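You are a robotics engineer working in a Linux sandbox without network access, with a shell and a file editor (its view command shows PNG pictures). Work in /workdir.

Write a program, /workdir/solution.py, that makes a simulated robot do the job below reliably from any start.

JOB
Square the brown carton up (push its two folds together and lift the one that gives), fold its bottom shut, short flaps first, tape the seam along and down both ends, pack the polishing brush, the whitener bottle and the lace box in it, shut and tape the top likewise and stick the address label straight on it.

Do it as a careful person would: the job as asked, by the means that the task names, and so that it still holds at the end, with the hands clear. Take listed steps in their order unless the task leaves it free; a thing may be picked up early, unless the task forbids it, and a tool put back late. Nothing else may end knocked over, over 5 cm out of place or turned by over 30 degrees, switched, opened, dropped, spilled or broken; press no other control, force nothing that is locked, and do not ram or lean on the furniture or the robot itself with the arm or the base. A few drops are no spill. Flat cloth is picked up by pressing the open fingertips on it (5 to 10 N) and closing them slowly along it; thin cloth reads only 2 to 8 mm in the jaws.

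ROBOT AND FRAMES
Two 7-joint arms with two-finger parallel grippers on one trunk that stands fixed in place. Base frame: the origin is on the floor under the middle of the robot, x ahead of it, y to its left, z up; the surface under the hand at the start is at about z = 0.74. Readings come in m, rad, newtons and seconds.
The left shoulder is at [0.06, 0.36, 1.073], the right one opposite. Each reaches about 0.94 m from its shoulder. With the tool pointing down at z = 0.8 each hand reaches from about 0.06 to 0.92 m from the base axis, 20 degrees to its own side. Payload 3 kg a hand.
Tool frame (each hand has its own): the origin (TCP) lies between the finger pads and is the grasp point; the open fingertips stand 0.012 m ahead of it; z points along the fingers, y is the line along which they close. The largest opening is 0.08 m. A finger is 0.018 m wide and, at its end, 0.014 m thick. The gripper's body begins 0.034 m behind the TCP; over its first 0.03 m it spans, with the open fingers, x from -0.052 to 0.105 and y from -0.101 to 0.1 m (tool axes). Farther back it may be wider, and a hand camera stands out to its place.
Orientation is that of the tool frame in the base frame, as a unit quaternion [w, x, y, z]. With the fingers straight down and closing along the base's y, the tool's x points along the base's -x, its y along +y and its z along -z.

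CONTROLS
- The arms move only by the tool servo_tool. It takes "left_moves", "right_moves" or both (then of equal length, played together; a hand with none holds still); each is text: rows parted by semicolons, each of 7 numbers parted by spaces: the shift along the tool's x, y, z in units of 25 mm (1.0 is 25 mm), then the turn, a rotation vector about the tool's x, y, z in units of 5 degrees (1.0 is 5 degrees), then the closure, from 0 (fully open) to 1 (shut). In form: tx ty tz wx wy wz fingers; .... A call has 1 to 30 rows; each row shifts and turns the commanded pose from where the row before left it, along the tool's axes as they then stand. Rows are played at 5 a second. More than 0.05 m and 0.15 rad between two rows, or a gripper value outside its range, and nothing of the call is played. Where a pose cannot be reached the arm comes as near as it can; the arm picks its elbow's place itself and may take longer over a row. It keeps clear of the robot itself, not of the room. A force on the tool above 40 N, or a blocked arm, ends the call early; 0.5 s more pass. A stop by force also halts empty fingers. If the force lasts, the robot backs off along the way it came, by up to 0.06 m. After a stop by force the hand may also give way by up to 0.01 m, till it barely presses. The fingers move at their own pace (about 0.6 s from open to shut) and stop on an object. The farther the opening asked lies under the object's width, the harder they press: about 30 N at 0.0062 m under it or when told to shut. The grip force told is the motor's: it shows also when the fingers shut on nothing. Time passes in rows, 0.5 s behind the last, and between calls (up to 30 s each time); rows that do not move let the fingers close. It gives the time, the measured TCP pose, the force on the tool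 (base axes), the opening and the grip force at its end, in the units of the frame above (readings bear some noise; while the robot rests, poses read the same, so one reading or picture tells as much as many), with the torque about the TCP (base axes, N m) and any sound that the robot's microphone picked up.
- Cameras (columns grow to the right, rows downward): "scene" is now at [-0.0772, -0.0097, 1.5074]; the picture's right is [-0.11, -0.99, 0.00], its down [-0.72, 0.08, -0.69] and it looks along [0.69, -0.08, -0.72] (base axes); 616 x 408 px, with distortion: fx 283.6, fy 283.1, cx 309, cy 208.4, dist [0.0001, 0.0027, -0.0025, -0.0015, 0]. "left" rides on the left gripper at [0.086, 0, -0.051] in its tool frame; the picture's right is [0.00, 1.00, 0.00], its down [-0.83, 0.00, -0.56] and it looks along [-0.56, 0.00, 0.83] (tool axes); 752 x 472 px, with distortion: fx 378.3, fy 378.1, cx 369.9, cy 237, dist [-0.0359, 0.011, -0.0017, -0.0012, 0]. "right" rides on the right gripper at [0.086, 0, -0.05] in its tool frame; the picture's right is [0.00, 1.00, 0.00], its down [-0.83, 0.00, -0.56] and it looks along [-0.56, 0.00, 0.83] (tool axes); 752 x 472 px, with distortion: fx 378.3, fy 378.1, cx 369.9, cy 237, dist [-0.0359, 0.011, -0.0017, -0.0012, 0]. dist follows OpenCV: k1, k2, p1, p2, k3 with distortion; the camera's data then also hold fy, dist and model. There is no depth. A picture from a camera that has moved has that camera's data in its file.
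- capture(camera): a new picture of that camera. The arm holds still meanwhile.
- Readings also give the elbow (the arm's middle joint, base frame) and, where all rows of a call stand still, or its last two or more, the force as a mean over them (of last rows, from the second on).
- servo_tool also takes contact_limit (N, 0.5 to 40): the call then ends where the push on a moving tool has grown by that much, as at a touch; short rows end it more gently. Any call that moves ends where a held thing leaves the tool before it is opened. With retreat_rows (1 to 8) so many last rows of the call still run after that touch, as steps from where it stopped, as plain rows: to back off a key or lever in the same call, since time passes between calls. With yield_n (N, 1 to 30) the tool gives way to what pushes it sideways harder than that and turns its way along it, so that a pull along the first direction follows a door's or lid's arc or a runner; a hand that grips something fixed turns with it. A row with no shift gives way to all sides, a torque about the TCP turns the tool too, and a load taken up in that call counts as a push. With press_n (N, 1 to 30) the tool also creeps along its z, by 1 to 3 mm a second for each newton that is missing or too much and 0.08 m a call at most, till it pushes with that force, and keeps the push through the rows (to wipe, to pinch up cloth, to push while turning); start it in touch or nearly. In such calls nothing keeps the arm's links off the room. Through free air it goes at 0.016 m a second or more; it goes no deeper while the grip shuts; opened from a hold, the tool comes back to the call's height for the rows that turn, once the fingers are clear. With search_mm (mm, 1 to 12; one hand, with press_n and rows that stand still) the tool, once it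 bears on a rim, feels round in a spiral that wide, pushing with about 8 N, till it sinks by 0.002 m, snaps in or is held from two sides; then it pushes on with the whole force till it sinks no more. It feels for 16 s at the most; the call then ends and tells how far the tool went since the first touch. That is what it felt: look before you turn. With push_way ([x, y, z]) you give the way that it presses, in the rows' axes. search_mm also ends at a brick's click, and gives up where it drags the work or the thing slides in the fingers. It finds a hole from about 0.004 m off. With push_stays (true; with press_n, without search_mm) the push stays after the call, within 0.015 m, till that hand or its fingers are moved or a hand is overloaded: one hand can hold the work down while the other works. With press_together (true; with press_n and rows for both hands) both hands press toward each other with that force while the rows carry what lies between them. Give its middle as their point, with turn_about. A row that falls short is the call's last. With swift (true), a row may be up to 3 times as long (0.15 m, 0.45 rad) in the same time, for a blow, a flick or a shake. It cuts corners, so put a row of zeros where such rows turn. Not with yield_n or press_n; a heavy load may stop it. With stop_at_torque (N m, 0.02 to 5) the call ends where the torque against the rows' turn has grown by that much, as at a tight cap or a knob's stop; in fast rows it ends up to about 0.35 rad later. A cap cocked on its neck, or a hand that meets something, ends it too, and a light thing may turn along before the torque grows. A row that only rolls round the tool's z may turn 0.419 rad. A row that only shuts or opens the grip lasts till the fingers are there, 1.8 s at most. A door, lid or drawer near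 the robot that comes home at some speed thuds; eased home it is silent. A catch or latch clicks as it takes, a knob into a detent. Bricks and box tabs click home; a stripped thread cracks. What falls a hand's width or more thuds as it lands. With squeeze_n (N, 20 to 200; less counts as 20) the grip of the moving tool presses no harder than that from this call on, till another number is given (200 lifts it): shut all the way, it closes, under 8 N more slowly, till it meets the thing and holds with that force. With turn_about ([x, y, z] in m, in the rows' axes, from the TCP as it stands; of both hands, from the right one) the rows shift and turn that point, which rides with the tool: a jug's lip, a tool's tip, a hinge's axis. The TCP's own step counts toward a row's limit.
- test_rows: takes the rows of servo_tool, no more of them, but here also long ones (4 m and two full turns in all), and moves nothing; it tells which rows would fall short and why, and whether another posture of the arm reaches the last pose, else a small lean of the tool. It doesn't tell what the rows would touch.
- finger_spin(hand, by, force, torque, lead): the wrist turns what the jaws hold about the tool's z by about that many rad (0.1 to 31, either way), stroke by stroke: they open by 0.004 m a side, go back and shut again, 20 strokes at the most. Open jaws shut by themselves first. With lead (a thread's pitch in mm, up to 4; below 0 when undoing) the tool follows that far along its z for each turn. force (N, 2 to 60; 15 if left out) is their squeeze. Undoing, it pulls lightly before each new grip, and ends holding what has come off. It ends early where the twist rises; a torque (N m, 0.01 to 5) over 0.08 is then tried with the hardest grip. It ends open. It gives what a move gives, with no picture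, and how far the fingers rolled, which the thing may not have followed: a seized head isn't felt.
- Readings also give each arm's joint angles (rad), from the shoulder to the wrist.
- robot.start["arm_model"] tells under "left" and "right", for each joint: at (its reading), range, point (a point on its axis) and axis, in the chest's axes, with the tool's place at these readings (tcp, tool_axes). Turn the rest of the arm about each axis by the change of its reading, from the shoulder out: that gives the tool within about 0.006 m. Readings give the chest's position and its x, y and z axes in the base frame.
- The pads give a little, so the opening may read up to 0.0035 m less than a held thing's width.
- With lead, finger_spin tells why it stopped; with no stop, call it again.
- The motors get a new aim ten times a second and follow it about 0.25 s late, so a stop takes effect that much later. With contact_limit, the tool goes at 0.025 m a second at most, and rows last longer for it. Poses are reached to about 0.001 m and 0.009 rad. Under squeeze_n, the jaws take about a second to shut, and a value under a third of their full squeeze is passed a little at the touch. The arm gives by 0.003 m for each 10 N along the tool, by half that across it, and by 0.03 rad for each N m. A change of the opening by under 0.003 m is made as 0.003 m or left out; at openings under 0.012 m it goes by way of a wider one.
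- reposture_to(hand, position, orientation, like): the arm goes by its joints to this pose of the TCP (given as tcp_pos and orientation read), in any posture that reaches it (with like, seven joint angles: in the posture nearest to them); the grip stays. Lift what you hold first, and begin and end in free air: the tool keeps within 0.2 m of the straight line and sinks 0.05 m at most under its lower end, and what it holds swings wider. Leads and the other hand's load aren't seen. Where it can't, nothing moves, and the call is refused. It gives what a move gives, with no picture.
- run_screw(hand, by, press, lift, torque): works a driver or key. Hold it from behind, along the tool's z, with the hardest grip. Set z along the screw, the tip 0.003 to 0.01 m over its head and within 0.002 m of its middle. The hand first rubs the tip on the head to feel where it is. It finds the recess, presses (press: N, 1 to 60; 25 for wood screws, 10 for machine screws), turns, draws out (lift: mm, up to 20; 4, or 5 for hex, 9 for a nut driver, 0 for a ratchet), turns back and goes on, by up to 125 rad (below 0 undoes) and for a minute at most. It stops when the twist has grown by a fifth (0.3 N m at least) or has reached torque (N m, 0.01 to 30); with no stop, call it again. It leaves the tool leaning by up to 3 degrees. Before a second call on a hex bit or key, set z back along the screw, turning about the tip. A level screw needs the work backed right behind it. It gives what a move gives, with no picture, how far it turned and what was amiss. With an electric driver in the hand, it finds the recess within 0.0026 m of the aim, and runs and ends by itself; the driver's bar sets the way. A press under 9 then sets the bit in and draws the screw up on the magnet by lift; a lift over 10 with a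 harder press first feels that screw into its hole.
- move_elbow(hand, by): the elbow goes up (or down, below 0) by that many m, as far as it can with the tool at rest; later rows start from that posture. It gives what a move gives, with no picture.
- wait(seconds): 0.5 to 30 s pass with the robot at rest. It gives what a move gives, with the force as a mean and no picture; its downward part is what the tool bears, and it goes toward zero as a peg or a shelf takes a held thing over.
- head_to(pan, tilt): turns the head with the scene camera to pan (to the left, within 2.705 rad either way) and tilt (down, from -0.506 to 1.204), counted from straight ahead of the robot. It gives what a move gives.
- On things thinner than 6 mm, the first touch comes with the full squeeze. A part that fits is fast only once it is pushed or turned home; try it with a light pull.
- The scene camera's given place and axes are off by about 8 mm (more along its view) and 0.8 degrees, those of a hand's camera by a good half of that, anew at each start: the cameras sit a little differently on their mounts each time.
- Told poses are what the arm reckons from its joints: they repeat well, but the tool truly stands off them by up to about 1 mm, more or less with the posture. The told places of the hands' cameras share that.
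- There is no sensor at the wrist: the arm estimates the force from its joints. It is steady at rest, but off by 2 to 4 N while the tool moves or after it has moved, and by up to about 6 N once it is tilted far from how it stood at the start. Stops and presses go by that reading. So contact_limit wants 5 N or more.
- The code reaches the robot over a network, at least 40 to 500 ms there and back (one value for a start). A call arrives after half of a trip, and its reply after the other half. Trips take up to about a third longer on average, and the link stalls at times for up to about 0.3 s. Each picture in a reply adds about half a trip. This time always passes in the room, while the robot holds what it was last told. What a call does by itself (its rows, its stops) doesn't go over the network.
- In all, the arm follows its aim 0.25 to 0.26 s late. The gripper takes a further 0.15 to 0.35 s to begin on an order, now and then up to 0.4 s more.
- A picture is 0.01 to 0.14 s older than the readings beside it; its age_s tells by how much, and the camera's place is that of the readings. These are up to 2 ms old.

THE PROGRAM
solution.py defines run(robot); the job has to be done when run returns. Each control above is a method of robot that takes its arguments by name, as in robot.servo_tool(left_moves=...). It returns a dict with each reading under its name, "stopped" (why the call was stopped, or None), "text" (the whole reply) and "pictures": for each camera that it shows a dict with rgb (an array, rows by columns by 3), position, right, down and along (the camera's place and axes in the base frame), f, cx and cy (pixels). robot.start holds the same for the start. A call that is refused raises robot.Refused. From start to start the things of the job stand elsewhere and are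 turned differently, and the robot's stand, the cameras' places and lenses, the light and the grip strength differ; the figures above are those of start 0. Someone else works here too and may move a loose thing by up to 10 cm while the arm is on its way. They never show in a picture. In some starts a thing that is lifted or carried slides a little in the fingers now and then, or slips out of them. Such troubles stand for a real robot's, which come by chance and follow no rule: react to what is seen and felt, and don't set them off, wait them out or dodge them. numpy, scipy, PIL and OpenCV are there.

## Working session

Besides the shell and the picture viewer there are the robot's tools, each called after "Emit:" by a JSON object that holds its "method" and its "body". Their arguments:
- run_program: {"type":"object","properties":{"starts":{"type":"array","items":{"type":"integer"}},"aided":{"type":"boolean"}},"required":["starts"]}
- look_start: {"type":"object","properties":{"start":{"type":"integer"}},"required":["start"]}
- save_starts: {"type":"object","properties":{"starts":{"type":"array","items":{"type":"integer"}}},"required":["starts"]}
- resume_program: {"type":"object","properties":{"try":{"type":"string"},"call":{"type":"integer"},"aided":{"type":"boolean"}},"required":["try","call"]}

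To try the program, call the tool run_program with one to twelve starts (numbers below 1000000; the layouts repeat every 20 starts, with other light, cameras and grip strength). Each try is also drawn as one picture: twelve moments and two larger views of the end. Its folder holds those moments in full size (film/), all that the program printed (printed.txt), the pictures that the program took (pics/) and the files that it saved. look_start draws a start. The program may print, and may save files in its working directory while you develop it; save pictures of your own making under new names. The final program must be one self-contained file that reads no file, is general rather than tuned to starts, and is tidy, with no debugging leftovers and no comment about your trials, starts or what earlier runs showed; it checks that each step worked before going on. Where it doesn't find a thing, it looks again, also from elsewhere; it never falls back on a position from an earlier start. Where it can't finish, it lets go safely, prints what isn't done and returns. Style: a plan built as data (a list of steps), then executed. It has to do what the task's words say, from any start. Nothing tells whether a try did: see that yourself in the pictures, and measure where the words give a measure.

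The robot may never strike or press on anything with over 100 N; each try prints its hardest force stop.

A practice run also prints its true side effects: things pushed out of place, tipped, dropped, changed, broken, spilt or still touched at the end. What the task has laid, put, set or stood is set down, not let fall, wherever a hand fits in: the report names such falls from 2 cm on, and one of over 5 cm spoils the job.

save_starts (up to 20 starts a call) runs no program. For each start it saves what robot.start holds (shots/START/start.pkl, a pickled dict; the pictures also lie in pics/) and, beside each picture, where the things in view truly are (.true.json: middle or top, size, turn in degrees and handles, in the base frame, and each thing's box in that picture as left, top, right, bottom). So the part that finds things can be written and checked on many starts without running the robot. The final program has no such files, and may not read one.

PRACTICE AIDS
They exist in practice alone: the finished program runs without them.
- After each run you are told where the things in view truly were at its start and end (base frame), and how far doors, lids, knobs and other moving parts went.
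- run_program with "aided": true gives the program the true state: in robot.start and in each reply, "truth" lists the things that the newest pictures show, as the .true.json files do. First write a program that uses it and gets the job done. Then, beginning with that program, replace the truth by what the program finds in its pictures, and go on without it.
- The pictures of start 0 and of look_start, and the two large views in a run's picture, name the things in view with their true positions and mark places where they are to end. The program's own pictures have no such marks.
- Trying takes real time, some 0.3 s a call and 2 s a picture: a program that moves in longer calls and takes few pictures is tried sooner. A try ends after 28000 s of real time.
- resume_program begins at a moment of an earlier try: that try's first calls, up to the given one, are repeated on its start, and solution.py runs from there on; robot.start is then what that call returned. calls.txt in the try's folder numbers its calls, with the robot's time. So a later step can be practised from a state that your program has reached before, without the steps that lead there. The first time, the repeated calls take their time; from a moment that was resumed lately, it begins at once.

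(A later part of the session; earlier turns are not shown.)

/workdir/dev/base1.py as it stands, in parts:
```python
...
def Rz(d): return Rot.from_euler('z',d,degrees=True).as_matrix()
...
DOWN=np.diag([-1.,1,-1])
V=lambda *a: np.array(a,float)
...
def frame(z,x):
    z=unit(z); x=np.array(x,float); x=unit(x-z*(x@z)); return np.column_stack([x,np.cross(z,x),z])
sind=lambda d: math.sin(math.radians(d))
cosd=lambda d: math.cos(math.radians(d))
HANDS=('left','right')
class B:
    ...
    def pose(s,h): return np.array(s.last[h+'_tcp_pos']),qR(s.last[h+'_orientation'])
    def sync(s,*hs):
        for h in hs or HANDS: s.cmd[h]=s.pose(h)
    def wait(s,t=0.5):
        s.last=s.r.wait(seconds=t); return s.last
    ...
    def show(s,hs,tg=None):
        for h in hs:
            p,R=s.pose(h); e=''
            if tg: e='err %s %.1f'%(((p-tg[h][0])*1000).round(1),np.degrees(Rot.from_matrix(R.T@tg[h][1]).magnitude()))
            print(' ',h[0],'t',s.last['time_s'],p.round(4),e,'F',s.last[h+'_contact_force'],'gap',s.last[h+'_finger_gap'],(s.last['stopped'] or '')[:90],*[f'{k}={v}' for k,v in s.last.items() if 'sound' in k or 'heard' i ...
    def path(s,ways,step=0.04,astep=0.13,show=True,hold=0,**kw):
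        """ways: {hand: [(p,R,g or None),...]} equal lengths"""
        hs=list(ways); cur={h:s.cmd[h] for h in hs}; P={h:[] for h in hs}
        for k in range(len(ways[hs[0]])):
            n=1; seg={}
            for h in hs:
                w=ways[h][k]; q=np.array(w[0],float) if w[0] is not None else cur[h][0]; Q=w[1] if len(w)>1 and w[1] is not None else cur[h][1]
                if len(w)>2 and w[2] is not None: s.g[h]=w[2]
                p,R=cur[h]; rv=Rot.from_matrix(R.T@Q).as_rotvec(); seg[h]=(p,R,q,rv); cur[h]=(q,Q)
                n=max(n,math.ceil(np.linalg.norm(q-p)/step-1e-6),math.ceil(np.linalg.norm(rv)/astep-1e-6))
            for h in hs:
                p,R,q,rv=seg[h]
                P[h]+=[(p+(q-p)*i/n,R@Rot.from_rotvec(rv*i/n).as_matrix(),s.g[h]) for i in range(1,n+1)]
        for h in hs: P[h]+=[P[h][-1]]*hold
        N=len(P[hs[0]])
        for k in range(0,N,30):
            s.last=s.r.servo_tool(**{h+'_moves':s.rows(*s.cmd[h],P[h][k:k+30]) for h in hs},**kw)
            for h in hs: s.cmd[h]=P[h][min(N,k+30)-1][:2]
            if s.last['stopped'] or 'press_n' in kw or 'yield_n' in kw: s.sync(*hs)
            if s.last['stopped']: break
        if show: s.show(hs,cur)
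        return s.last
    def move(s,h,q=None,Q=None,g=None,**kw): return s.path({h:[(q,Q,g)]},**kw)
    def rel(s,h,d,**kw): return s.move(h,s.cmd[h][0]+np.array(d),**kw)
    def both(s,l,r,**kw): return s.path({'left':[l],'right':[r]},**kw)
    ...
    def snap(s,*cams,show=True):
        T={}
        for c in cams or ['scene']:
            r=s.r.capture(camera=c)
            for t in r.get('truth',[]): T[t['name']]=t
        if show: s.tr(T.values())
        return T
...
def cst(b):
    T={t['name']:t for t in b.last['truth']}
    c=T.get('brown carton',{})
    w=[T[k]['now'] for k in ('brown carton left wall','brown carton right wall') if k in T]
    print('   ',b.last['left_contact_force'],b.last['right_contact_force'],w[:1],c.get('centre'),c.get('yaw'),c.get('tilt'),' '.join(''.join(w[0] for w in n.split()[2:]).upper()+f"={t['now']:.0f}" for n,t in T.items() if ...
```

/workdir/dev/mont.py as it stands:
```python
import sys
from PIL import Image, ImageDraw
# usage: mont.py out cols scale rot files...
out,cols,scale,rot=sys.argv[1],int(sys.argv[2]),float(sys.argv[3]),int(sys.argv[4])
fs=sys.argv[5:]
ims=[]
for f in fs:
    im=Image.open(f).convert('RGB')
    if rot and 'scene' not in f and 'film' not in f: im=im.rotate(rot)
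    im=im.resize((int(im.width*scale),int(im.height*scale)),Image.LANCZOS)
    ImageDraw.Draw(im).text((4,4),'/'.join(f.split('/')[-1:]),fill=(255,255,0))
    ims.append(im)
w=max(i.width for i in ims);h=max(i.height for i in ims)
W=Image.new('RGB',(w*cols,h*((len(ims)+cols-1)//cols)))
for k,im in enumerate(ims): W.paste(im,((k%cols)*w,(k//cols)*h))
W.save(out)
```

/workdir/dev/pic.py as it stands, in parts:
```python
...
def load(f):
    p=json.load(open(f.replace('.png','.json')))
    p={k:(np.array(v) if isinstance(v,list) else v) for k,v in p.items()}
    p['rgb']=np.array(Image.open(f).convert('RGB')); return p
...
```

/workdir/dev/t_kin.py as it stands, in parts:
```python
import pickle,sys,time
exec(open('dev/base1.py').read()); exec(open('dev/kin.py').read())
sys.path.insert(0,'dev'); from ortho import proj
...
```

Emit:
{"method": "resume_program", "body": {"try": "011_start1", "call": 37, "aided": true}}

```text
start 1: the program ran to its end; ended at 120 s after 18 calls; force stops 0; side effects: none; picture: runs/015_start1/film.png
truly, at the start (base frame, m): brown carton middle [0.48, -0.065, 0.742], turned -90.0 degrees; polishing brush middle [0.415, 0.125, 0.759], turned 0.0 degrees; brown carton inside top [0.435, -0.065, 0.828], turned -90.0 degrees; whitener bottle middle [0.387, 0.207, 0.775], turned 10.0 degrees; lace box middle [0.353, 0.321, 0.755], turned 67.0 degrees; address label middle [0.59, 0.18, 0.815], turned -90.0 degrees; brown carton back top flap middle [0.574, -0.235, 0.752], turned to 0.0 degrees (shut 90.0, open 0.0); steel rod middle [0.505, 0.452, 0.762], turned 0.0 degrees; brown carton back wall middle [0.48, -0.235, 0.752], turned to 178.0 degrees (shut 90.0, open 0.0); steel rod middle [0.505, 0.486,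 0.762], turned 0.0 degrees; label feeder middle [0.616, 0.18, 0.777], turned -90.0 degrees; steel rod middle [0.505, 0.52, 0.762], turned 0.0 degrees; brown carton back bottom flap middle [0.386, -0.235, 0.752], turned to 0.0 degrees (shut 90.0, open 0.0); brown carton front top flap middle [0.574, -0.065, 0.742], turned to 0.0 degrees (shut 90.0, open 0.0); steel rod middle [0.505, 0.554, 0.762], turned 0.0 degrees; brown carton left top flap middle [0.57, -0.03, 0.749], turned to 0.0 degrees (shut 90.0, open 0.0)
truly, at the end (base frame, m): brown carton middle [0.425, -0.152, 0.876], turned -89.0 degrees; polishing brush middle [0.415, 0.125, 0.759], turned 0.0 degrees; brown carton inside top [0.512, -0.151, 0.921], turned -89.0 degrees; whitener bottle middle [0.387, 0.207, 0.775], turned 10.0 degrees; lace box middle [0.353, 0.321, 0.755], turned 67.0 degrees; address label middle [0.59, 0.18, 0.815], turned -90.0 degrees; brown carton front bottom flap middle [0.425, -0.152, 0.97], turned to 0.0 degrees (shut 90.0, open 0.0); brown carton back bottom flap middle [0.599, -0.154, 0.97], turned to -0.6 degrees (shut 90.0, open 0.0); brown carton left bottom flap middle [0.511, -0.072, 0.938], turned to 70.0 degrees (shut 90.0, open 0.0); brown carton right bottom flap middle [0.514, -0.234, 0.937], turned to 70.9 degrees (shut 90.0, open 0.0); brown carton back wall middle [0.599, -0.154, 0.876], turned to 91.3 degrees (shut 90.0, open 0.0); brown carton left wall middle [0.511, -0.031, 0.876], turned to 88.7 degrees (shut 90.0, open 0.0); brown carton right wall middle [0.513, -0.275, 0.876], turned to 88.7 degrees (shut 90.0, open 0.0); brown carton front top flap middle [0.426, -0.152, 0.783], turned to 0.6 degrees (shut 90.0, open 0.0); brown carton back top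 flap middle [0.599, -0.154, 0.783], turned to 0.3 degrees (shut 90.0, open 0.0); brown carton left top flap middle [0.511, -0.03, 0.787], turned to -1.3 degrees (shut 90.0, open 0.0)
truly, parts that move: brown carton back top flap turns from 90 (shut) to 0 (open) degrees: 0 at the start, 0 to 0.4 on the way, 0.3 at the end; brown carton back wall turns from 90 (shut) to 0 (open) degrees: 178 at the start, 90.6 to 178 on the way, 91.3 at the end; brown carton back bottom flap turns from 90 (shut) to 0 (open) degrees: 0 at the start, -0.6 to 0 on the way, -0.6 at the end; brown carton front top flap turns from 90 (shut) to 0 (open) degrees: 0 at the start, 0 to 0.6 on the way, 0.6 at the end; brown carton left top flap turns from 90 (shut) to 0 (open) degrees: 0 at the start, -1.3 to 0 on the way, -1.3 at the end; brown carton left bottom flap turns from 90 (shut) to 0 (open) degrees: 0.1 at the start, 0.1 to 124.9 on the way, 70 at the end; brown carton right bottom flap turns from 90 (shut) to 0 (open) degrees: 0.3 at the start, 0 to 126.5 on the way, 70.9 at the end; brown carton left wall turns from 90 (shut) to 0 (open) degrees: 89.4 at the start, 88.7 to 89.4 on the way, 88.7 at the end
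    [0.4, 0.4, -1.0] [-1.5, 0.2, 0.2] [89.3] [0.425, -0.153, 0.876] -89.0 90 LTF=-1 
    [-0.3, -0.8, 5.5] [-0.1, 3.2, 5.7] [89.2] [0.426, -0.153, 0.876] -89.0 90 RBF=90 LBF=89 LTF=-1 
    [0.0, -0.3, 4.8] [-1.2, 0.7, 6.1] [89.2] [0.426, -0.153, 0.876] -89.0 90 RBF=126 LBF=125 LTF=-1 
    [-0.2, -0.1, -1.3] [-1.8, 0.1, -0.9] [88.7] [0.425, -0.152, 0.876] -89.0 90 RBF=71 LBF=70 LTF=-1 
    [0.0, -0.4, -1.1] [-1.5, -1.1, -1.4] [88.7] [0.425, -0.152, 0.876] -89.0 90 LBF=70 RBF=71 LTF=-1 
    [2.1, 1.0, 0.4] [-2.0, 0.9, 0.1] [88.7] [0.425, -0.152, 0.876] -89.0 90 LBF=70 RBF=71 LTF=-1 
    [3.1, 0.9, -0.2] [-1.9, 0.4, -0.2] [88.7] [0.425, -0.152, 0.876] -89.0 90 LBF=70 RBF=71 LTF=-1 
    [1.5, 0.7, -0.6] [-1.8, 0.0, 0.3] [88.7] [0.425, -0.152, 0.876] -89.0 90 LBF=70 RBF=71 LTF=-1 
    [1.2, 0.2, 0.2] [-1.8, -0.2, 0.8] [88.7] [0.425, -0.152, 0.876] -89.0 90 LBF=70 RBF=71 LTF=-1 
    [0.9, -0.5, 0.6] [-1.6, 0.5, 0.8] [88.7] [0.425, -0.152, 0.876] -89.0 90 LBF=70 RBF=71 
    [-0.5, 0.4, -0.1] [-0.9, 0.3, 0.6] [88.7] [0.425, -0.152, 0.876] -89.0 90 RBF=71 LBF=70 
    [1.0, 0.2, -0.5] [0.1, 2.0, 0.5] [88.7] [0.425, -0.152, 0.876] -89.0 90 RBF=71 LBF=70 
    [0.9, -0.2, -1.9] [-2.5, 1.4, 0.7] [88.7] [0.425, -0.152, 0.876] -89.0 90 LBF=70 RBF=71 LTF=-1 
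   T: C [0.425, -0.152, 0.876] yaw -89.0 tilt 90 in [0.512, -0.151, 0.921] FBF=0 BBF=-1 LBF=70 RBF=71 BW=91 LW=89 RW=89 FTF=1 BTF=0 LTF=-1
```

```bash
cd /workdir && ls runs/015_start1/film; python3 dev/mont.py my/m.png 2 1 0 $(ls runs/015_start1/film/*.png | tail -4); tail -14 runs/015_start1/calls.txt
```

```text
00_73s.png
01_79s.png
02_80s.png
03_86s.png
04_92s.png
05_98s.png
06_99s.png
07_104s.png
08_110s.png
09_119s.png
10_119s.png
11_120s.png
42 92.0 s servo_tool
43 95.0 s servo_tool
44 98.4 s servo_tool
45 98.9 s capture
46 101.0 s servo_tool
47 102.6 s servo_tool
48 104.3 s servo_tool
49 105.9 s servo_tool
50 108.0 s servo_tool
51 110.3 s servo_tool
52 111.9 s servo_tool
53 116.0 s wait
54 118.6 s servo_tool
55 119.1 s capture
```

View /workdir/my/m.png

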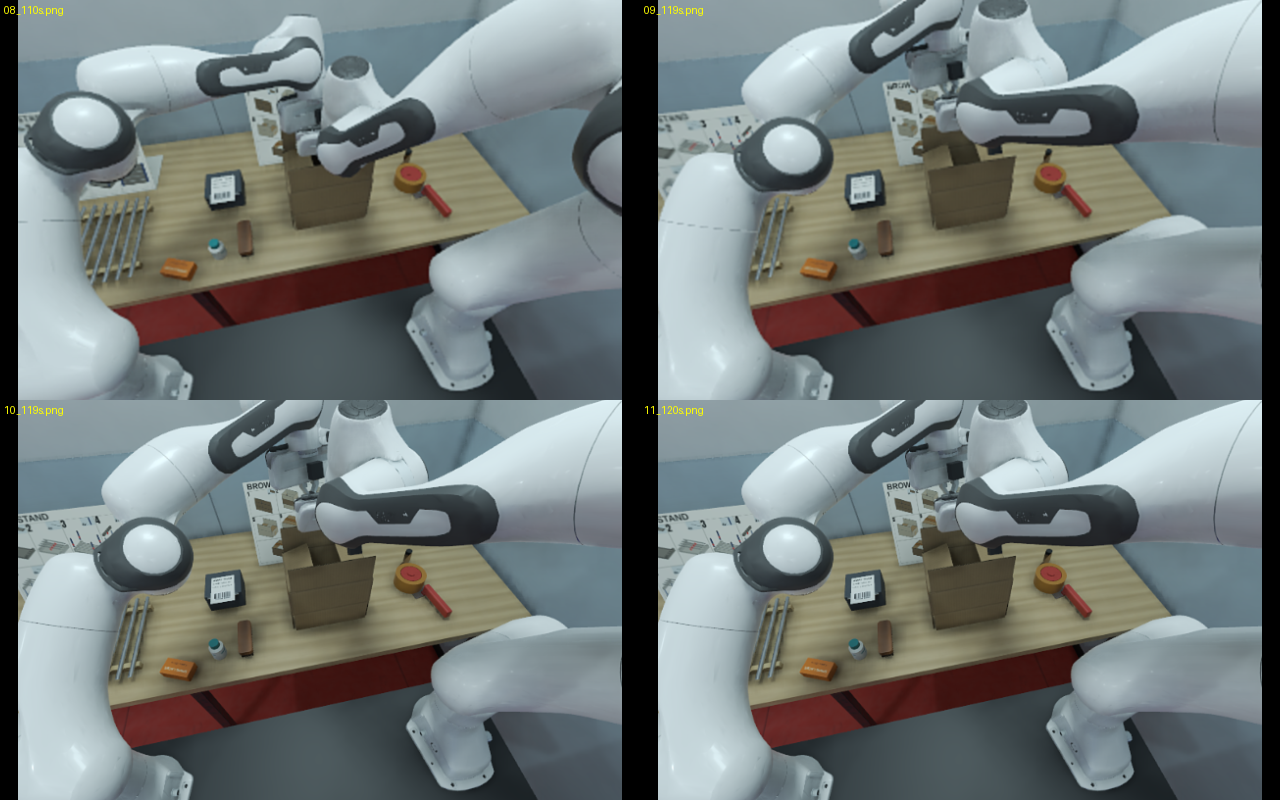

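```bash
cd /workdir && python3 - <<'E'
s=open('dev/base1.py').read()
s=s.replace("        if show: s.show(hs,cur)\n","        bad=any(np.linalg.norm(s.pose(h)[0]-cur[h][0])>0.012 or Rot.from_matrix(s.pose(h)[1].T@cur[h][1]).magnitude()>0.08 for h in hs)\n        if show or bad: s.show(hs,cur)\n        if bad: print('   !!',s.last['text'][:300].replace('\\n',' | '),[s.last[h+'_joint angles'] for h in hs])\n")
open('dev/base1.py','w').write(s)
E
cat dev/base1.py - > solution.py <<'E'
def run(robot):
    b=B(robot)
    c=V(0.5125,-0.1525,0)
    def Q(h,d,z,lean=20):
        s=1 if h=='left' else -1
        R=frame([-s*sind(lean),0,-cosd(lean)],[s,0,0])
        return c+V(s*(0.085-d),0,0.927+z)-R@V(0,0,0.012),R,1
    def go2(W,**kw): b.path({h:[Q(h,*w) for w in W] for h in HANDS},**kw)
    b.both((c+V(0.1,0.15,1.08),frame([0,0,-1],[0,1,0])),(c+V(-0.11,-0.1,1.08),DOWN))
    go2([(-0.03,0.12),(-0.03,0.07)]); print(b.last['text'][:1500])
E
```

```text
(no output)
```

Emit:
{"method": "resume_program", "body": {"try": "015_start1", "call": 42, "aided": true}}

```text
start 1: the program ran to its end; ended at 99 s after 2 calls; force stops 0; side effects: none; picture: runs/016_start1/film.png
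truly, at the start (base frame, m): brown carton middle [0.48, -0.065, 0.742], turned -90.0 degrees; polishing brush middle [0.415, 0.125, 0.759], turned 0.0 degrees; brown carton inside top [0.435, -0.065, 0.828], turned -90.0 degrees; whitener bottle middle [0.387, 0.207, 0.775], turned 10.0 degrees; lace box middle [0.353, 0.321, 0.755], turned 67.0 degrees; address label middle [0.59, 0.18, 0.815], turned -90.0 degrees; brown carton back top flap middle [0.574, -0.235, 0.752], turned to 0.0 degrees (shut 90.0, open 0.0); steel rod middle [0.505, 0.452, 0.762], turned 0.0 degrees; brown carton back wall middle [0.48, -0.235, 0.752], turned to 178.0 degrees (shut 90.0, open 0.0); steel rod middle [0.505, 0.486, 0.762], turned 0.0 degrees; label feeder middle [0.616, 0.18, 0.777], turned -90.0 degrees; steel rod middle [0.505, 0.52, 0.762], turned 0.0 degrees; brown carton back bottom flap middle [0.386, -0.235, 0.752], turned to 0.0 degrees (shut 90.0, open 0.0); brown carton front top flap middle [0.574, -0.065, 0.742], turned to 0.0 degrees (shut 90.0, open 0.0); steel rod middle [0.505, 0.554, 0.762], turned 0.0 degrees; brown carton left top flap middle [0.57, -0.03, 0.749], turned to 0.0 degrees (shut 90.0, open 0.0)
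truly, at the end (base frame, m): brown carton middle [0.425, -0.152, 0.876], turned -89.0 degrees; polishing brush middle [0.415, 0.125, 0.759], turned 0.0 degrees; brown carton inside top [0.512, -0.151, 0.921], turned -89.0 degrees; whitener bottle middle [0.387, 0.207, 0.775], turned 10.0 degrees; lace box middle [0.353, 0.321, 0.755], turned 67.0 degrees; address label middle [0.59, 0.18, 0.815], turned -90.0 degrees; brown carton front bottom flap middle [0.425, -0.152, 0.97], turned to 0.0 degrees (shut 90.0, open 0.0); brown carton back bottom flap middle [0.599, -0.154, 0.97], turned to -0.6 degrees (shut 90.0, open 0.0); brown carton left bottom flap middle [0.511, -0.072, 0.938], turned to 70.0 degrees (shut 90.0, open 0.0); brown carton right bottom flap middle [0.514, -0.234, 0.937], turned to 70.9 degrees (shut 90.0, open 0.0); brown carton back wall middle [0.599, -0.154, 0.876], turned to 91.3 degrees (shut 90.0, open 0.0); brown carton left wall middle [0.511, -0.031, 0.876], turned to 88.7 degrees (shut 90.0, open 0.0); brown carton right wall middle [0.513, -0.275, 0.876], turned to 88.7 degrees (shut 90.0, open 0.0); brown carton front top flap middle [0.426, -0.152, 0.783], turned to 0.6 degrees (shut 90.0, open 0.0); brown carton back top flap middle [0.599, -0.154, 0.783], turned to 0.3 degrees (shut 90.0, open 0.0); brown carton left top flap middle [0.511, -0.03, 0.787], turned to -1.3 degrees (shut 90.0, open 0.0)
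truly, parts that move: brown carton back top flap turns from 90 (shut) to 0 (open) degrees: 0 at the start, 0 to 0.4 on the way, 0.3 at the end; brown carton back wall turns from 90 (shut) to 0 (open) degrees: 178 at the start, 90.6 to 178 on the way, 91.3 at the end; brown carton back bottom flap turns from 90 (shut) to 0 (open) degrees: 0 at the start, -0.6 to 0 on the way, -0.6 at the end; brown carton front top flap turns from 90 (shut) to 0 (open) degrees: 0 at the start, 0 to 0.6 on the way, 0.6 at the end; brown carton left top flap turns from 90 (shut) to 0 (open) degrees: 0 at the start, -1.3 to 0 on the way, -1.3 at the end; brown carton left bottom flap turns from 90 (shut) to 0 (open) degrees: 0.1 at the start, 0.1 to 124.9 on the way, 70 at the end; brown carton right bottom flap turns from 90 (shut) to 0 (open) degrees: 0.3 at the start, 0 to 126.5 on the way, 70.9 at the end; brown carton left wall turns from 90 (shut) to 0 (open) degrees: 89.4 at the start, 88.7 to 89.4 on the way, 88.7 at the end
  l t 95.2 [ 0.6117 -0.0023  1.0801] err [-0.8  0.2  0.1] 0.5 F [-0.3, 0.4, -0.3] gap 0.0794 
  r t 95.2 [ 0.4032 -0.2518  1.0797] err [ 0.7  0.7 -0.3] 0.3 F [-0.4, -0.5, -0.5] gap 0.0796 
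  l t 98.5 [ 0.6239 -0.1166  1.063 ] err [-7.7 35.9 54.7] 21.2 F [0.6, 0.2, -1.1] gap 0.0 
  r t 98.5 [ 0.3953 -0.1679  1.0616] err [  1.9 -15.4  53.3] 3.3 F [-0.9, 0.4, 0.0] gap 0.0 
   !! time_s: 98.5 | left_tcp_pos: [0.6239, -0.1166, 1.063] | left_orientation: [0.003, 0.973, 0.181, -0.141] | left_contact_force: [0.6, 0.2, -1.1] | left_torque: [0.04, 0.2, -0.02] | left_finger_gap: 0.0 | left_grasp_force: 23.1 | left_joint angles: [0.415, 1.152, 0.991, 0.426, -0.642, 1.888, -1.944] | left_elbow: [0.3 [[0.415, 1.152, 0.991, 0.426, -0.642, 1.888, -1.944], [0.257, -0.653, 0.319, 2.765, 0.066, 0.752, 0.499]]
time_s: 98.5
left_tcp_pos: [0.6239, -0.1166, 1.063]
left_orientation: [0.003, 0.973, 0.181, -0.141]
left_contact_force: [0.6, 0.2, -1.1]
left_torque: [0.04, 0.2, -0.02]
left_finger_gap: 0.0
left_grasp_force: 23.1
left_joint angles: [0.415, 1.152, 0.991, 0.426, -0.642, 1.888, -1.944]
left_elbow: [0.3129, 0.1729, 1.1602]
left hand out of reach, approached as far as the arm can: row 11 (row 11: the arm is stretched; short by 0.011 m and 0.122 rad)
right_tcp_pos: [0.3953, -0.1679, 1.0616]
right_orientation: [0.145, 0.002, 0.989, 0.001]
right_contact_force: [-0.9, 0.4, 0.0]
right_torque: [-0.01, -0.13, 0.09]
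right_finger_gap: 0.0
right_grasp_force: 32.6
right_joint angles: [0.257, -0.653, 0.319, 2.765, 0.066, 0.752, 0.499]
right_elbow: [-0.0721, -0.368, 1.3719]
left joints allow a turn about the tool's z of: [1.571, -4.014]
right joints allow a turn about the tool's z of: [2.269, -5.061]
chest position: [0.0, -0.0001, 1.0729]
chest axes: [[1.0, -0.0001, 0.0001], [0.0001, 1.0, 0.0], [-0.0001, 0.0, 1.0]]
head pan, tilt: [-0.201, 0.901]
```

```bash
cd /workdir
python3 - <<'E'
s=open('/workdir/dev/base1.py').read()
s=s.replace("            if s.last['stopped']: break\n","            if 'out of reach' in s.last['text']: s.sync(*hs); print('   SHORT:',[l for l in s.last['text'].split('\\n') if 'out of reach' in l]); raise SystemExit\n            if s.last['stopped']: break\n")
s=s.replace("print('   !!',s.last['text'][:300].replace('\\n',' | '),","print('   !!',")
open('/workdir/dev/base1.py','w').write(s)
E
cat dev/base1.py - > solution.py <<'E'
def run(robot):
    b=B(robot)
    b.snap(show=False)
    c0=V(0.5125,-0.1525,0); c=V(0.47,-0.12,0); F=Rz(45); zh=0.923; psi=20
    st={h:b.cmd[h] for h in HANDS}
    b.path({h:[(c0+(c-c0)*k+Rz(45*k)@(st[h][0]-c0)+V(0,0,z),Rz(45*k)@st[h][1],1) for k,z in ((0,.008),(.25,.008),(.5,.008),(.75,.008),(1,.008),(1,0))] for h in HANDS},show=False); cst(b)
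    b.both((None,None,0.5),(None,None,0.5),hold=3,show=False)
    b.both(*[(b.cmd[h][0]+V(0,0,0.07),) for h in HANDS],show=False); cst(b)
    def P(h,d,z):
        s=1 if h=='left' else -1
        R=frame([0,0,-1],[-cosd(psi),s*sind(psi),0]); e=V(sind(psi),s*cosd(psi),0)
        return c+F@(V(0,s*(0.12-d),zh+z+0.012)+e*0.047),F@R,0
    def go(W,**kw): b.path({h:[P(h,*w) for w in W] for h in HANDS},show=False,**kw); cst(b)
    go([(-0.025,0.125),(-0.025,0.065)])
    go([(-0.01,0.065),(0.015,0.055),(0.03,0.04),(0.04,0.02),(0.042,0.0),(0.042,-0.025)],step=0.01,hold=10)
    go([(0.042,0.02),(0.03,0.11)])
    def Q(h,d,z,lean=20):
        s=1 if h=='left' else -1
        R=frame([-s*sind(lean),0,-cosd(lean)],[s,0,0])
        return c+F@(V(s*(0.085-d),0,0.927+z)-R@V(0,0,0.012)),F@R,1
    def go2(W,**kw): b.path({h:[Q(h,*w) for w in W] for h in HANDS},show=False,**kw); cst(b)
    b.both((c+F@V(0.1,0.15,1.08),F@frame([0,0,-1],[0,1,0])),(c+F@V(-0.11,-0.1,1.08),F@DOWN),show=False)
    go2([(-0.03,0.12),(-0.03,0.07)]); b.snap(show=False)
    for w in [(-0.01,0.07),(0.0,0.068),(0.01,0.065),(0.02,0.06),(0.035,0.045),(0.045,0.02),(0.045,0.005)]:
        go2([w],step=0.005)
        if max(np.linalg.norm(b.last[h+'_contact_force']) for h in HANDS)>20: break
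    b.wait(3)
    go2([(0.03,0.06),(0.0,0.12)]); b.snap()
E
```

```text
(no output)
```

Emit:
{"method": "resume_program", "body": {"try": "011_start1", "call": 35, "aided": true}}

```text
start 1: the program ran to its end; ended at 113 s after 16 calls; force stops 1, the hardest at 59 N; side effects: wj carton back bottom is still touched; wj carton front bottom is still touched; picture: runs/017_start1/film.png
truly, at the start (base frame, m): brown carton middle [0.48, -0.065, 0.742], turned -90.0 degrees; polishing brush middle [0.415, 0.125, 0.759], turned 0.0 degrees; brown carton inside top [0.435, -0.065, 0.828], turned -90.0 degrees; whitener bottle middle [0.387, 0.207, 0.775], turned 10.0 degrees; lace box middle [0.353, 0.321, 0.755], turned 67.0 degrees; address label middle [0.59, 0.18, 0.815], turned -90.0 degrees; brown carton back top flap middle [0.574, -0.235, 0.752], turned to 0.0 degrees (shut 90.0, open 0.0); steel rod middle [0.505, 0.452, 0.762], turned 0.0 degrees; brown carton back wall middle [0.48, -0.235, 0.752], turned to 178.0 degrees (shut 90.0, open 0.0); steel rod middle [0.505, 0.486, 0.762], turned 0.0 degrees; label feeder middle [0.616, 0.18, 0.777], turned -90.0 degrees; steel rod middle [0.505, 0.52, 0.762], turned 0.0 degrees; brown carton back bottom flap middle [0.386, -0.235, 0.752], turned to 0.0 degrees (shut 90.0, open 0.0); brown carton front top flap middle [0.574, -0.065, 0.742], turned to 0.0 degrees (shut 90.0, open 0.0); steel rod middle [0.505, 0.554, 0.762], turned 0.0 degrees; brown carton left top flap middle [0.57, -0.03, 0.749], turned to 0.0 degrees (shut 90.0, open 0.0)
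truly, at the end (base frame, m): brown carton middle [0.413, -0.178, 0.876], turned -45.0 degrees; polishing brush middle [0.415, 0.125, 0.759], turned 0.0 degrees; brown carton inside top [0.474, -0.116, 0.921], turned -45.0 degrees; whitener bottle middle [0.387, 0.207, 0.775], turned 10.0 degrees; lace box middle [0.353, 0.321, 0.755], turned 67.0 degrees; address label middle [0.59, 0.18, 0.815], turned -90.0 degrees; brown carton front bottom flap middle [0.417, -0.174, 0.97], turned to 6.8 degrees (shut 90.0, open 0.0); brown carton back bottom flap middle [0.532, -0.058, 0.97], turned to 6.5 degrees (shut 90.0, open 0.0); brown carton back wall middle [0.535, -0.055, 0.876], turned to 90.1 degrees (shut 90.0, open 0.0); brown carton right bottom flap middle [0.532, -0.174, 0.938], turned to 69.5 degrees (shut 90.0, open 0.0); brown carton left bottom flap middle [0.417, -0.059, 0.938], turned to 70.6 degrees (shut 90.0, open 0.0); brown carton right wall middle [0.561, -0.202, 0.876], turned to 89.9 degrees (shut 90.0, open 0.0); brown carton left wall middle [0.388, -0.031, 0.876], turned to 89.9 degrees (shut 90.0, open 0.0); brown carton front top flap middle [0.412, -0.179, 0.783], turned to -1.0 degrees (shut 90.0, open 0.0); brown carton back top flap middle [0.534, -0.056, 0.783], turned to 2.7 degrees (shut 90.0, open 0.0); brown carton right top flap middle [0.561, -0.202, 0.787], turned to 0.3 degrees (shut 90.0, open 0.0)
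truly, parts that move: brown carton back top flap turns from 90 (shut) to 0 (open) degrees: 0 at the start, 0 to 3.4 on the way, 2.7 at the end; brown carton back wall turns from 90 (shut) to 0 (open) degrees: 178 at the start, 90.1 to 178 on the way, 90.1 at the end; brown carton back bottom flap turns from 90 (shut) to 0 (open) degrees: 0 at the start, -0.6 to 7.2 on the way, 6.5 at the end; brown carton front top flap turns from 90 (shut) to 0 (open) degrees: 0 at the start, -1.3 to 0.5 on the way, -1 at the end; brown carton left top flap turns from 90 (shut) to 0 (open) degrees: 0 at the start, -1.3 to 0 on the way, -1.3 at the end; brown carton left bottom flap turns from 90 (shut) to 0 (open) degrees: 0.1 at the start, 0 to 125.7 on the way, 70.6 at the end; brown carton right bottom flap turns from 90 (shut) to 0 (open) degrees: 0.3 at the start, 0 to 123.4 on the way, 69.5 at the end; brown carton left wall turns from 90 (shut) to 0 (open) degrees: 89.4 at the start, 88.2 to 89.9 on the way, 89.9 at the end
    [0.1, -1.2, 0.6] [-2.5, 0.5, 1.3] [89.1] [0.409, -0.182, 0.877] -44.0 90 LTF=-1 
    [0.7, 0.4, -0.7] [-0.7, -0.2, 0.0] [89.0] [0.409, -0.182, 0.876] -44.0 90 LTF=-1 
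    [-0.5, 0.1, -0.3] [-0.6, 1.0, 1.2] [89.0] [0.409, -0.182, 0.876] -44.0 90 LTF=-1 
    [1.3, -0.4, 6.3] [-1.7, 0.0, 6.0] [88.6] [0.409, -0.182, 0.876] -44.0 90 RBF=123 LBF=126 LTF=-1 
    [0.5, -0.6, -0.4] [-1.0, -0.8, 0.2] [88.3] [0.408, -0.181, 0.876] -44.0 90 RBF=69 LBF=70 LTF=-1 
    [0.7, 0.9, 0.0] [-1.1, 0.6, 0.2] [88.3] [0.408, -0.181, 0.876] -44.0 90 LBF=70 RBF=69 
    [1.5, 1.7, 0.7] [-2.2, -0.6, -0.2] [88.2] [0.407, -0.18, 0.876] -44.0 90 BBF=2 FBF=2 RBF=69 LBF=70 
    [8.0, 6.9, 1.9] [-8.9, -7.1, 2.1] [89.9] [0.41, -0.182, 0.876] -45.0 90 FBF=7 BBF=7 LBF=70 RBF=69 BTF=1 
  l t 106.9 [ 0.5382 -0.0516  1.0073] err [12.3 12.5  4. ] 1.4 F [23.8, 23.4, 4.2] gap 0.0 
  r t 106.9 [ 0.4087 -0.1828  1.0034] err [-5.4 -6.9  0.1] 1.1 F [-26.0, -24.0, 5.2] gap 0.0 
   !! [[0.122, 0.386, 0.569, 1.803, 0.143, 1.045, -1.756], [0.405, -0.515, 0.063, 2.871, 0.307, 0.489, -0.569]]
    [23.8, 23.4, 4.2] [-26.0, -24.0, 5.2] [89.9] [0.412, -0.179, 0.876] -45.0 90 FBF=7 BBF=7 RBF=69 LBF=70 FTF=-1 BTF=3 
  l t 112.2 [ 0.5401 -0.0509  1.0076] err [  7.1   6.1 -50.7] 1.9 F [3.9, 3.0, 0.9] gap 0.0 stopped in row 2 (right hand): the force on the tool passed its limit at 59 N (the reading
  r t 112.2 [ 0.4093 -0.1833  1.002 ] err [  2.3  -0.3 -56.3] 1.8 F [-4.9, -3.1, 0.0] gap 0.0033 stopped in row 2 (right hand): the force on the tool passed its limit at 59 N (the reading
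   !! [[0.124, 0.382, 0.567, 1.805, 0.138, 1.042, -1.752], [0.4, -0.508, 0.066, 2.864, 0.302, 0.499, -0.56]]
    [3.9, 3.0, 0.9] [-4.9, -3.1, 0.0] [89.9] [0.413, -0.178, 0.876] -45.0 90 FBF=7 BBF=7 RBF=70 LBF=71 FTF=-1 BTF=3 stopped in row 2 (right hand): the force on the tool passed its limit at 59 N (t
   T: C [0.413, -0.178, 0.876] yaw -45.0 tilt 90 in [0.474, -0.116, 0.921] FBF=7 BBF=6 BW=90 RBF=70 LBF=71 RW=90 LW=90 FTF=-1 BTF=3 RTF=0
```

```bash
cd /workdir
tail -17 runs/017_start1/calls.txt | head -6; cat dev/base1.py - > solution.py <<'E'
def run(robot):
    b=B(robot)
    b.snap(show=False)
    c=V(0.4705,-0.1195,0); F=Rz(45.5); zh=0.923; psi=20
    def P(h,d,z):
        s=1 if h=='left' else -1
        R=frame([0,0,-1],[-cosd(psi),s*sind(psi),0]); e=V(sind(psi),s*cosd(psi),0)
        return c+F@(V(0,s*(0.12-d),zh+z+0.012)+e*0.047),F@R,0
    def go(W,**kw): b.path({h:[P(h,*w) for w in W] for h in HANDS},show=False,**kw); cst(b)
    go([(-0.025,0.125),(-0.025,0.065)])
    go([(-0.01,0.065),(0.015,0.055),(0.03,0.04),(0.04,0.02),(0.042,0.0),(0.042,-0.038)],step=0.01)
    go([(0.03,-0.038)],step=0.004)
    go([(0.02,-0.038)],step=0.004); b.wait(6)
    go([(0.042,-0.038),(0.042,0.02),(0.03,0.11)])
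    def Q(h,d,z,lean=20):
        s=1 if h=='left' else -1
        R=frame([-s*sind(lean),0,-cosd(lean)],[s,0,0])
        return c+F@(V(s*(0.085-d),0,0.927+z)-R@V(0,0,0.012)),F@R,1
    def go2(W,**kw): b.path({h:[Q(h,*w) for w in W] for h in HANDS},show=False,**kw); cst(b)
    b.both((c+F@V(0.1,0.15,1.08),F@frame([0,0,-1],[0,1,0])),(c+F@V(-0.11,-0.1,1.08),F@DOWN),show=False)
    go2([(-0.03,0.12),(-0.03,0.07)])
    for w in [[(-0.01,0.07),(0.005,0.066)],[(0.02,0.06),(0.035,0.045),(0.045,0.02),(0.045,0.006)]]:
        go2(w,step=0.006)
        if max(np.linalg.norm(b.last[h+'_contact_force']) for h in HANDS)>15: return
    b.wait(4)
    go2([(0.035,0.04),(0.0,0.08),(-0.02,0.12)])
    b.move('right',V(0.42,-0.42,1.1),DOWN,0,show=False)
    def Hd(a,z,lean=0,g=0.0):
        R=frame([0,-sind(lean),-cosd(lean)],[0,1,0])
        return c+F@(V(0,a,0.9305+z)-R@V(0,0,0.012)),F@R,g
    b.move('left',*Hd(0.07,0.1,20),show=False); cst(b)
    b.path({'left':[Hd(0.07,0.05,20),Hd(0.07,0.003,20)]},step=0.01,show=False); cst(b)
    b.path({'left':[Hd(0.07,-0.001,20)]},step=0.01); cst(b)
    T=b.snap('scene','right'); print(T.get('red tape gun'))
E
```

```text
35 75.8 s servo_tool
36 76.3 s capture
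37 79.4 s servo_tool
38 81.8 s servo_tool
39 83.2 s servo_tool
40 85.3 s servo_tool
```

Emit:
{"method": "resume_program", "body": {"try": "017_start1", "call": 39, "aided": true}}

```text
start 1: the program ran to its end; ended at 135 s after 19 calls; force stops 0; side effects: wj carton back bottom is still touched; wj carton front bottom is still touched; picture: runs/018_start1/film.png
truly, at the start (base frame, m): brown carton middle [0.48, -0.065, 0.742], turned -90.0 degrees; polishing brush middle [0.415, 0.125, 0.759], turned 0.0 degrees; brown carton inside top [0.435, -0.065, 0.828], turned -90.0 degrees; whitener bottle middle [0.387, 0.207, 0.775], turned 10.0 degrees; lace box middle [0.353, 0.321, 0.755], turned 67.0 degrees; address label middle [0.59, 0.18, 0.815], turned -90.0 degrees; brown carton back top flap middle [0.574, -0.235, 0.752], turned to 0.0 degrees (shut 90.0, open 0.0); steel rod middle [0.505, 0.452, 0.762], turned 0.0 degrees; brown carton back wall middle [0.48, -0.235, 0.752], turned to 178.0 degrees (shut 90.0, open 0.0); steel rod middle [0.505, 0.486, 0.762], turned 0.0 degrees; label feeder middle [0.616, 0.18, 0.777], turned -90.0 degrees; steel rod middle [0.505, 0.52, 0.762], turned 0.0 degrees; brown carton back bottom flap middle [0.386, -0.235, 0.752], turned to 0.0 degrees (shut 90.0, open 0.0); brown carton front top flap middle [0.574, -0.065, 0.742], turned to 0.0 degrees (shut 90.0, open 0.0); steel rod middle [0.505, 0.554, 0.762], turned 0.0 degrees; brown carton left top flap middle [0.57, -0.03, 0.749], turned to 0.0 degrees (shut 90.0, open 0.0)
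truly, at the end (base frame, m): brown carton middle [0.407, -0.179, 0.876], turned -45.0 degrees; polishing brush middle [0.415, 0.125, 0.759], turned 0.0 degrees; whitener bottle middle [0.387, 0.207, 0.775], turned 10.0 degrees; lace box middle [0.353, 0.321, 0.755], turned 67.0 degrees; address label middle [0.59, 0.18, 0.815], turned -90.0 degrees; brown carton left bottom flap middle [0.413, -0.065, 0.917], turned to 98.3 degrees (shut 90.0, open 0.0); brown carton front bottom flap middle [0.437, -0.149, 0.93], turned to 86.4 degrees (shut 90.0, open 0.0); brown carton left wall middle [0.384, -0.034, 0.876], turned to 87.7 degrees (shut 90.0, open 0.0); brown carton back bottom flap middle [0.503, -0.091, 0.93], turned to 86.5 degrees (shut 90.0, open 0.0); brown carton back wall middle [0.533, -0.06, 0.876], turned to 92.3 degrees (shut 90.0, open 0.0); brown carton right bottom flap middle [0.528, -0.174, 0.916], turned to 99.0 degrees (shut 90.0, open 0.0); brown carton left top flap middle [0.383, -0.033, 0.787], turned to -1.3 degrees (shut 90.0, open 0.0); brown carton front top flap middle [0.407, -0.179, 0.783], turned to 1.0 degrees (shut 90.0, open 0.0); brown carton back top flap middle [0.533, -0.06, 0.783], turned to 0.2 degrees (shut 90.0, open 0.0); brown carton right wall middle [0.557, -0.205, 0.876], turned to 87.7 degrees (shut 90.0, open 0.0); brown carton right top flap middle [0.557, -0.205, 0.787], turned to 0.3 degrees (shut 90.0, open 0.0)
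truly, parts that move: brown carton back top flap turns from 90 (shut) to 0 (open) degrees: 0 at the start, 0 to 0.5 on the way, 0.2 at the end; brown carton back wall turns from 90 (shut) to 0 (open) degrees: 178 at the start, 90.6 to 178 on the way, 92.3 at the end; brown carton back bottom flap turns from 90 (shut) to 0 (open) degrees: 0 at the start, -0.6 to 86.5 on the way, 86.5 at the end; brown carton front top flap turns from 90 (shut) to 0 (open) degrees: 0 at the start, 0 to 1 on the way, 1 at the end; brown carton left top flap turns from 90 (shut) to 0 (open) degrees: 0 at the start, -1.3 to 0 on the way, -1.3 at the end; brown carton left bottom flap turns from 90 (shut) to 0 (open) degrees: 0.1 at the start, 0 to 159 on the way, 98.3 at the end; brown carton right bottom flap turns from 90 (shut) to 0 (open) degrees: 0.3 at the start, 0 to 163.3 on the way, 99 at the end; brown carton left wall turns from 90 (shut) to 0 (open) degrees: 89.4 at the start, 85.9 to 89.4 on the way, 87.7 at the end
    [-0.3, 0.6, 0.1] [-1.5, 0.9, 0.2] [89.0] [0.409, -0.182, 0.876] -44.0 90 LTF=-1 
    [0.6, -0.9, 5.1] [-2.4, 1.9, 5.2] [88.8] [0.409, -0.182, 0.876] -44.0 90 RBF=136 LBF=138 LTF=-1 
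    [3.4, -3.5, -0.5] [-6.1, 4.3, 0.5] [88.7] [0.409, -0.182, 0.876] -44.0 90 RBF=148 LBF=150 LTF=-1 
    [4.2, -4.5, -1.2] [-4.9, 4.5, 0.8] [86.0] [0.404, -0.178, 0.877] -44.0 90 RBF=162 LBF=159 LTF=-1 
    [-0.2, 0.2, -1.5] [-1.2, -0.1, 0.2] [87.6] [0.406, -0.179, 0.876] -45.0 90 RBF=107 LBF=107 LTF=-1 
    [0.6, 0.2, 0.0] [-1.1, 0.9, 0.1] [87.6] [0.406, -0.179, 0.876] -45.0 90 LBF=107 RBF=107 
    [5.1, 4.1, 0.6] [-5.1, -3.8, 2.0] [87.6] [0.407, -0.179, 0.876] -45.0 90 FBF=13 BBF=12 LBF=106 RBF=107 
    [-1.2, -3.7, 7.4] [1.9, 3.5, 8.3] [87.6] [0.407, -0.179, 0.876] -45.0 90 FBF=83 BBF=82 RBF=105 LBF=105 
    [1.0, 0.6, -1.0] [-1.3, 0.7, -0.7] [87.7] [0.407, -0.179, 0.876] -45.0 90 BBF=47 FBF=47 LBF=99 RBF=100 
    [0.2, -0.7, -1.0] [-0.6, 0.2, 0.7] [87.7] [0.407, -0.179, 0.876] -45.0 90 FBF=47 LBF=99 BBF=47 RBF=100 LTF=-1 
    [-0.2, 0.2, 12.0] [-2.3, 0.4, 0.5] [87.7] [0.407, -0.179, 0.876] -45.0 90 LBF=99 FBF=82 BBF=82 RBF=99 LTF=-1 
  l t 133.4 [ 0.4183 -0.0684  0.9457] err [ 0.7 -0.8  4.9] 0.7 F [-1.8, 0.8, 13.4] gap 0.0792 
    [-1.8, 0.8, 13.4] [-1.7, 0.5, 0.5] [87.7] [0.407, -0.179, 0.876] -45.0 90 LBF=98 FBF=86 BBF=86 RBF=99 LTF=-1 FTF=1 
   T: C [0.407, -0.179, 0.876] yaw -45.0 tilt 90 in [0.468, -0.118, 0.921] LBF=98 FBF=86 LW=88 BBF=86 BW=92 RBF=99 LTF=-1 FTF=1 BTF=0 RW=88 RTF=0
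None
```

```bash
cd /workdir
tail -3 runs/018_start1/calls.txt; grep -h -o '"name": "red tape gun"[^}]*' shots/1/pics/*.true.json | head -1; python3 - <<'E'
import json,glob
for f in glob.glob('/workdir/shots/1/pics/*.true.json'):
    T=json.load(open(f))
    for t in (T if isinstance(T,list) else T['things']):
        if 'gun' in t['name']: print(t)
E
cat dev/base1.py - > solution.py <<'E'
def gun(b):
    for t in b.last['truth']:
        if 'tape' in t['name']: print('   G',{k:v for k,v in t.items() if k not in('box','size')})
def run(robot):
    b=B(robot)
    b.move('left',g=0.3,hold=2); cst(b)
    b.move('right',V(0.38,-0.5,1.0),DOWN,0,show=False)
    T=b.snap('right',show=False); G=T['red tape gun']; print(G)
    RG=Rz(G['yaw']); g0=V(*G['centre'])
    p=g0+RG@V(-0.048,-0.017,0)
    b.path({'right':[(p+V(0,0,0.06),RG@DOWN,0.35),(p,)]}); b.snap('right',show=False)
    b.move('right',g=1,hold=4); b.wait(1); print(b.last['right_contact_force'],b.last['right_torque'],b.last['right_grasp_force']); gun(b)
    b.rel('right',[0,0,0.1],step=0.01); b.wait(1); print(b.last['right_contact_force'],b.last['right_torque']); gun(b)
    b.snap('right','scene',show=False)
E
```

```text
56 133.4 s servo_tool
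57 133.8 s capture
58 134.5 s capture
```

Emit:
{"method": "resume_program", "body": {"try": "018_start1", "call": 56, "aided": true}}

```text
start 1: the program crashed; ended at 138 s after 3 calls; force stops 0; side effects: wj carton back bottom is still touched; wj carton front bottom is still touched; picture: runs/019_start1/film.png
truly, at the start (base frame, m): brown carton middle [0.48, -0.065, 0.742], turned -90.0 degrees; polishing brush middle [0.415, 0.125, 0.759], turned 0.0 degrees; brown carton inside top [0.435, -0.065, 0.828], turned -90.0 degrees; whitener bottle middle [0.387, 0.207, 0.775], turned 10.0 degrees; lace box middle [0.353, 0.321, 0.755], turned 67.0 degrees; address label middle [0.59, 0.18, 0.815], turned -90.0 degrees; brown carton back top flap middle [0.574, -0.235, 0.752], turned to 0.0 degrees (shut 90.0, open 0.0); steel rod middle [0.505, 0.452, 0.762], turned 0.0 degrees; brown carton back wall middle [0.48, -0.235, 0.752], turned to 178.0 degrees (shut 90.0, open 0.0); steel rod middle [0.505, 0.486, 0.762], turned 0.0 degrees; label feeder middle [0.616, 0.18, 0.777], turned -90.0 degrees; steel rod middle [0.505, 0.52, 0.762], turned 0.0 degrees; brown carton back bottom flap middle [0.386, -0.235, 0.752], turned to 0.0 degrees (shut 90.0, open 0.0); brown carton front top flap middle [0.574, -0.065, 0.742], turned to 0.0 degrees (shut 90.0, open 0.0); steel rod middle [0.505, 0.554, 0.762], turned 0.0 degrees; brown carton left top flap middle [0.57, -0.03, 0.749], turned to 0.0 degrees (shut 90.0, open 0.0)
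truly, at the end (base frame, m): brown carton middle [0.407, -0.179, 0.876], turned -45.0 degrees; polishing brush middle [0.415, 0.125, 0.759], turned 0.0 degrees; whitener bottle middle [0.387, 0.207, 0.775], turned 10.0 degrees; lace box middle [0.353, 0.321, 0.755], turned 67.0 degrees; address label middle [0.59, 0.18, 0.815], turned -90.0 degrees; brown carton left bottom flap middle [0.413, -0.065, 0.917], turned to 98.3 degrees (shut 90.0, open 0.0); brown carton front bottom flap middle [0.437, -0.148, 0.928], turned to 88.7 degrees (shut 90.0, open 0.0); brown carton left wall middle [0.384, -0.034, 0.876], turned to 87.7 degrees (shut 90.0, open 0.0); brown carton back bottom flap middle [0.503, -0.091, 0.928], turned to 88.7 degrees (shut 90.0, open 0.0); brown carton back wall middle [0.534, -0.06, 0.877], turned to 92.3 degrees (shut 90.0, open 0.0); brown carton left top flap middle [0.383, -0.033, 0.787], turned to -1.3 degrees (shut 90.0, open 0.0); brown carton front top flap middle [0.407, -0.179, 0.783], turned to 0.5 degrees (shut 90.0, open 0.0); brown carton back top flap middle [0.533, -0.06, 0.783], turned to 0.7 degrees (shut 90.0, open 0.0); brown carton right wall middle [0.557, -0.205, 0.877], turned to 87.7 degrees (shut 90.0, open 0.0); brown carton right top flap middle [0.557, -0.205, 0.787], turned to 0.3 degrees (shut 90.0, open 0.0); red tape gun middle [0.504, -0.486, 0.769], turned 10.0 degrees
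truly, parts that move: brown carton back top flap turns from 90 (shut) to 0 (open) degrees: 0 at the start, 0 to 0.8 on the way, 0.7 at the end; brown carton back wall turns from 90 (shut) to 0 (open) degrees: 178 at the start, 90.6 to 178 on the way, 92.3 at the end; brown carton back bottom flap turns from 90 (shut) to 0 (open) degrees: 0 at the start, -0.6 to 88.7 on the way, 88.7 at the end; brown carton front top flap turns from 90 (shut) to 0 (open) degrees: 0 at the start, 0 to 1 on the way, 0.5 at the end; brown carton left top flap turns from 90 (shut) to 0 (open) degrees: 0 at the start, -1.3 to 0 on the way, -1.3 at the end; brown carton left bottom flap turns from 90 (shut) to 0 (open) degrees: 0.1 at the start, 0 to 159 on the way, 98.3 at the end; brown carton right bottom flap turns from 90 (shut) to 0 (open) degrees: 0.3 at the start, 0 to 163.3 on the way, 98.8 at the end; brown carton left wall turns from 90 (shut) to 0 (open) degrees: 89.4 at the start, 85.9 to 89.4 on the way, 87.7 at the end
  l t 135.3 [ 0.4184 -0.0683  0.9447] err [ 0.2  0.1 -1.1] 0.2 F [2.1, -1.7, 9.6] gap 0.0568 
    [2.1, -1.7, 9.6] [-2.0, 0.7, 0.4] [87.7] [0.407, -0.179, 0.876] -45.0 90 LBF=98 FBF=88 BBF=88 RBF=99 LTF=-1 
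Traceback (most recent call last):
  File "solution.py", line 106, in run
    T=b.snap('right',show=False); G=T['red tape gun']; print(G)
                                    ~^^^^^^^^^^^^^^^^
KeyError: 'red tape gun'
```

```bash
cd /workdir && python3 - <<'E'
s=open('solution.py').read()
s=s.replace("G=T['red tape gun']; print(G)","print(list(T)); G=dict(yaw=10,centre=[0.504,-0.486,0.769])")
open('solution.py','w').write(s)
E
```

```text
(no output)
```

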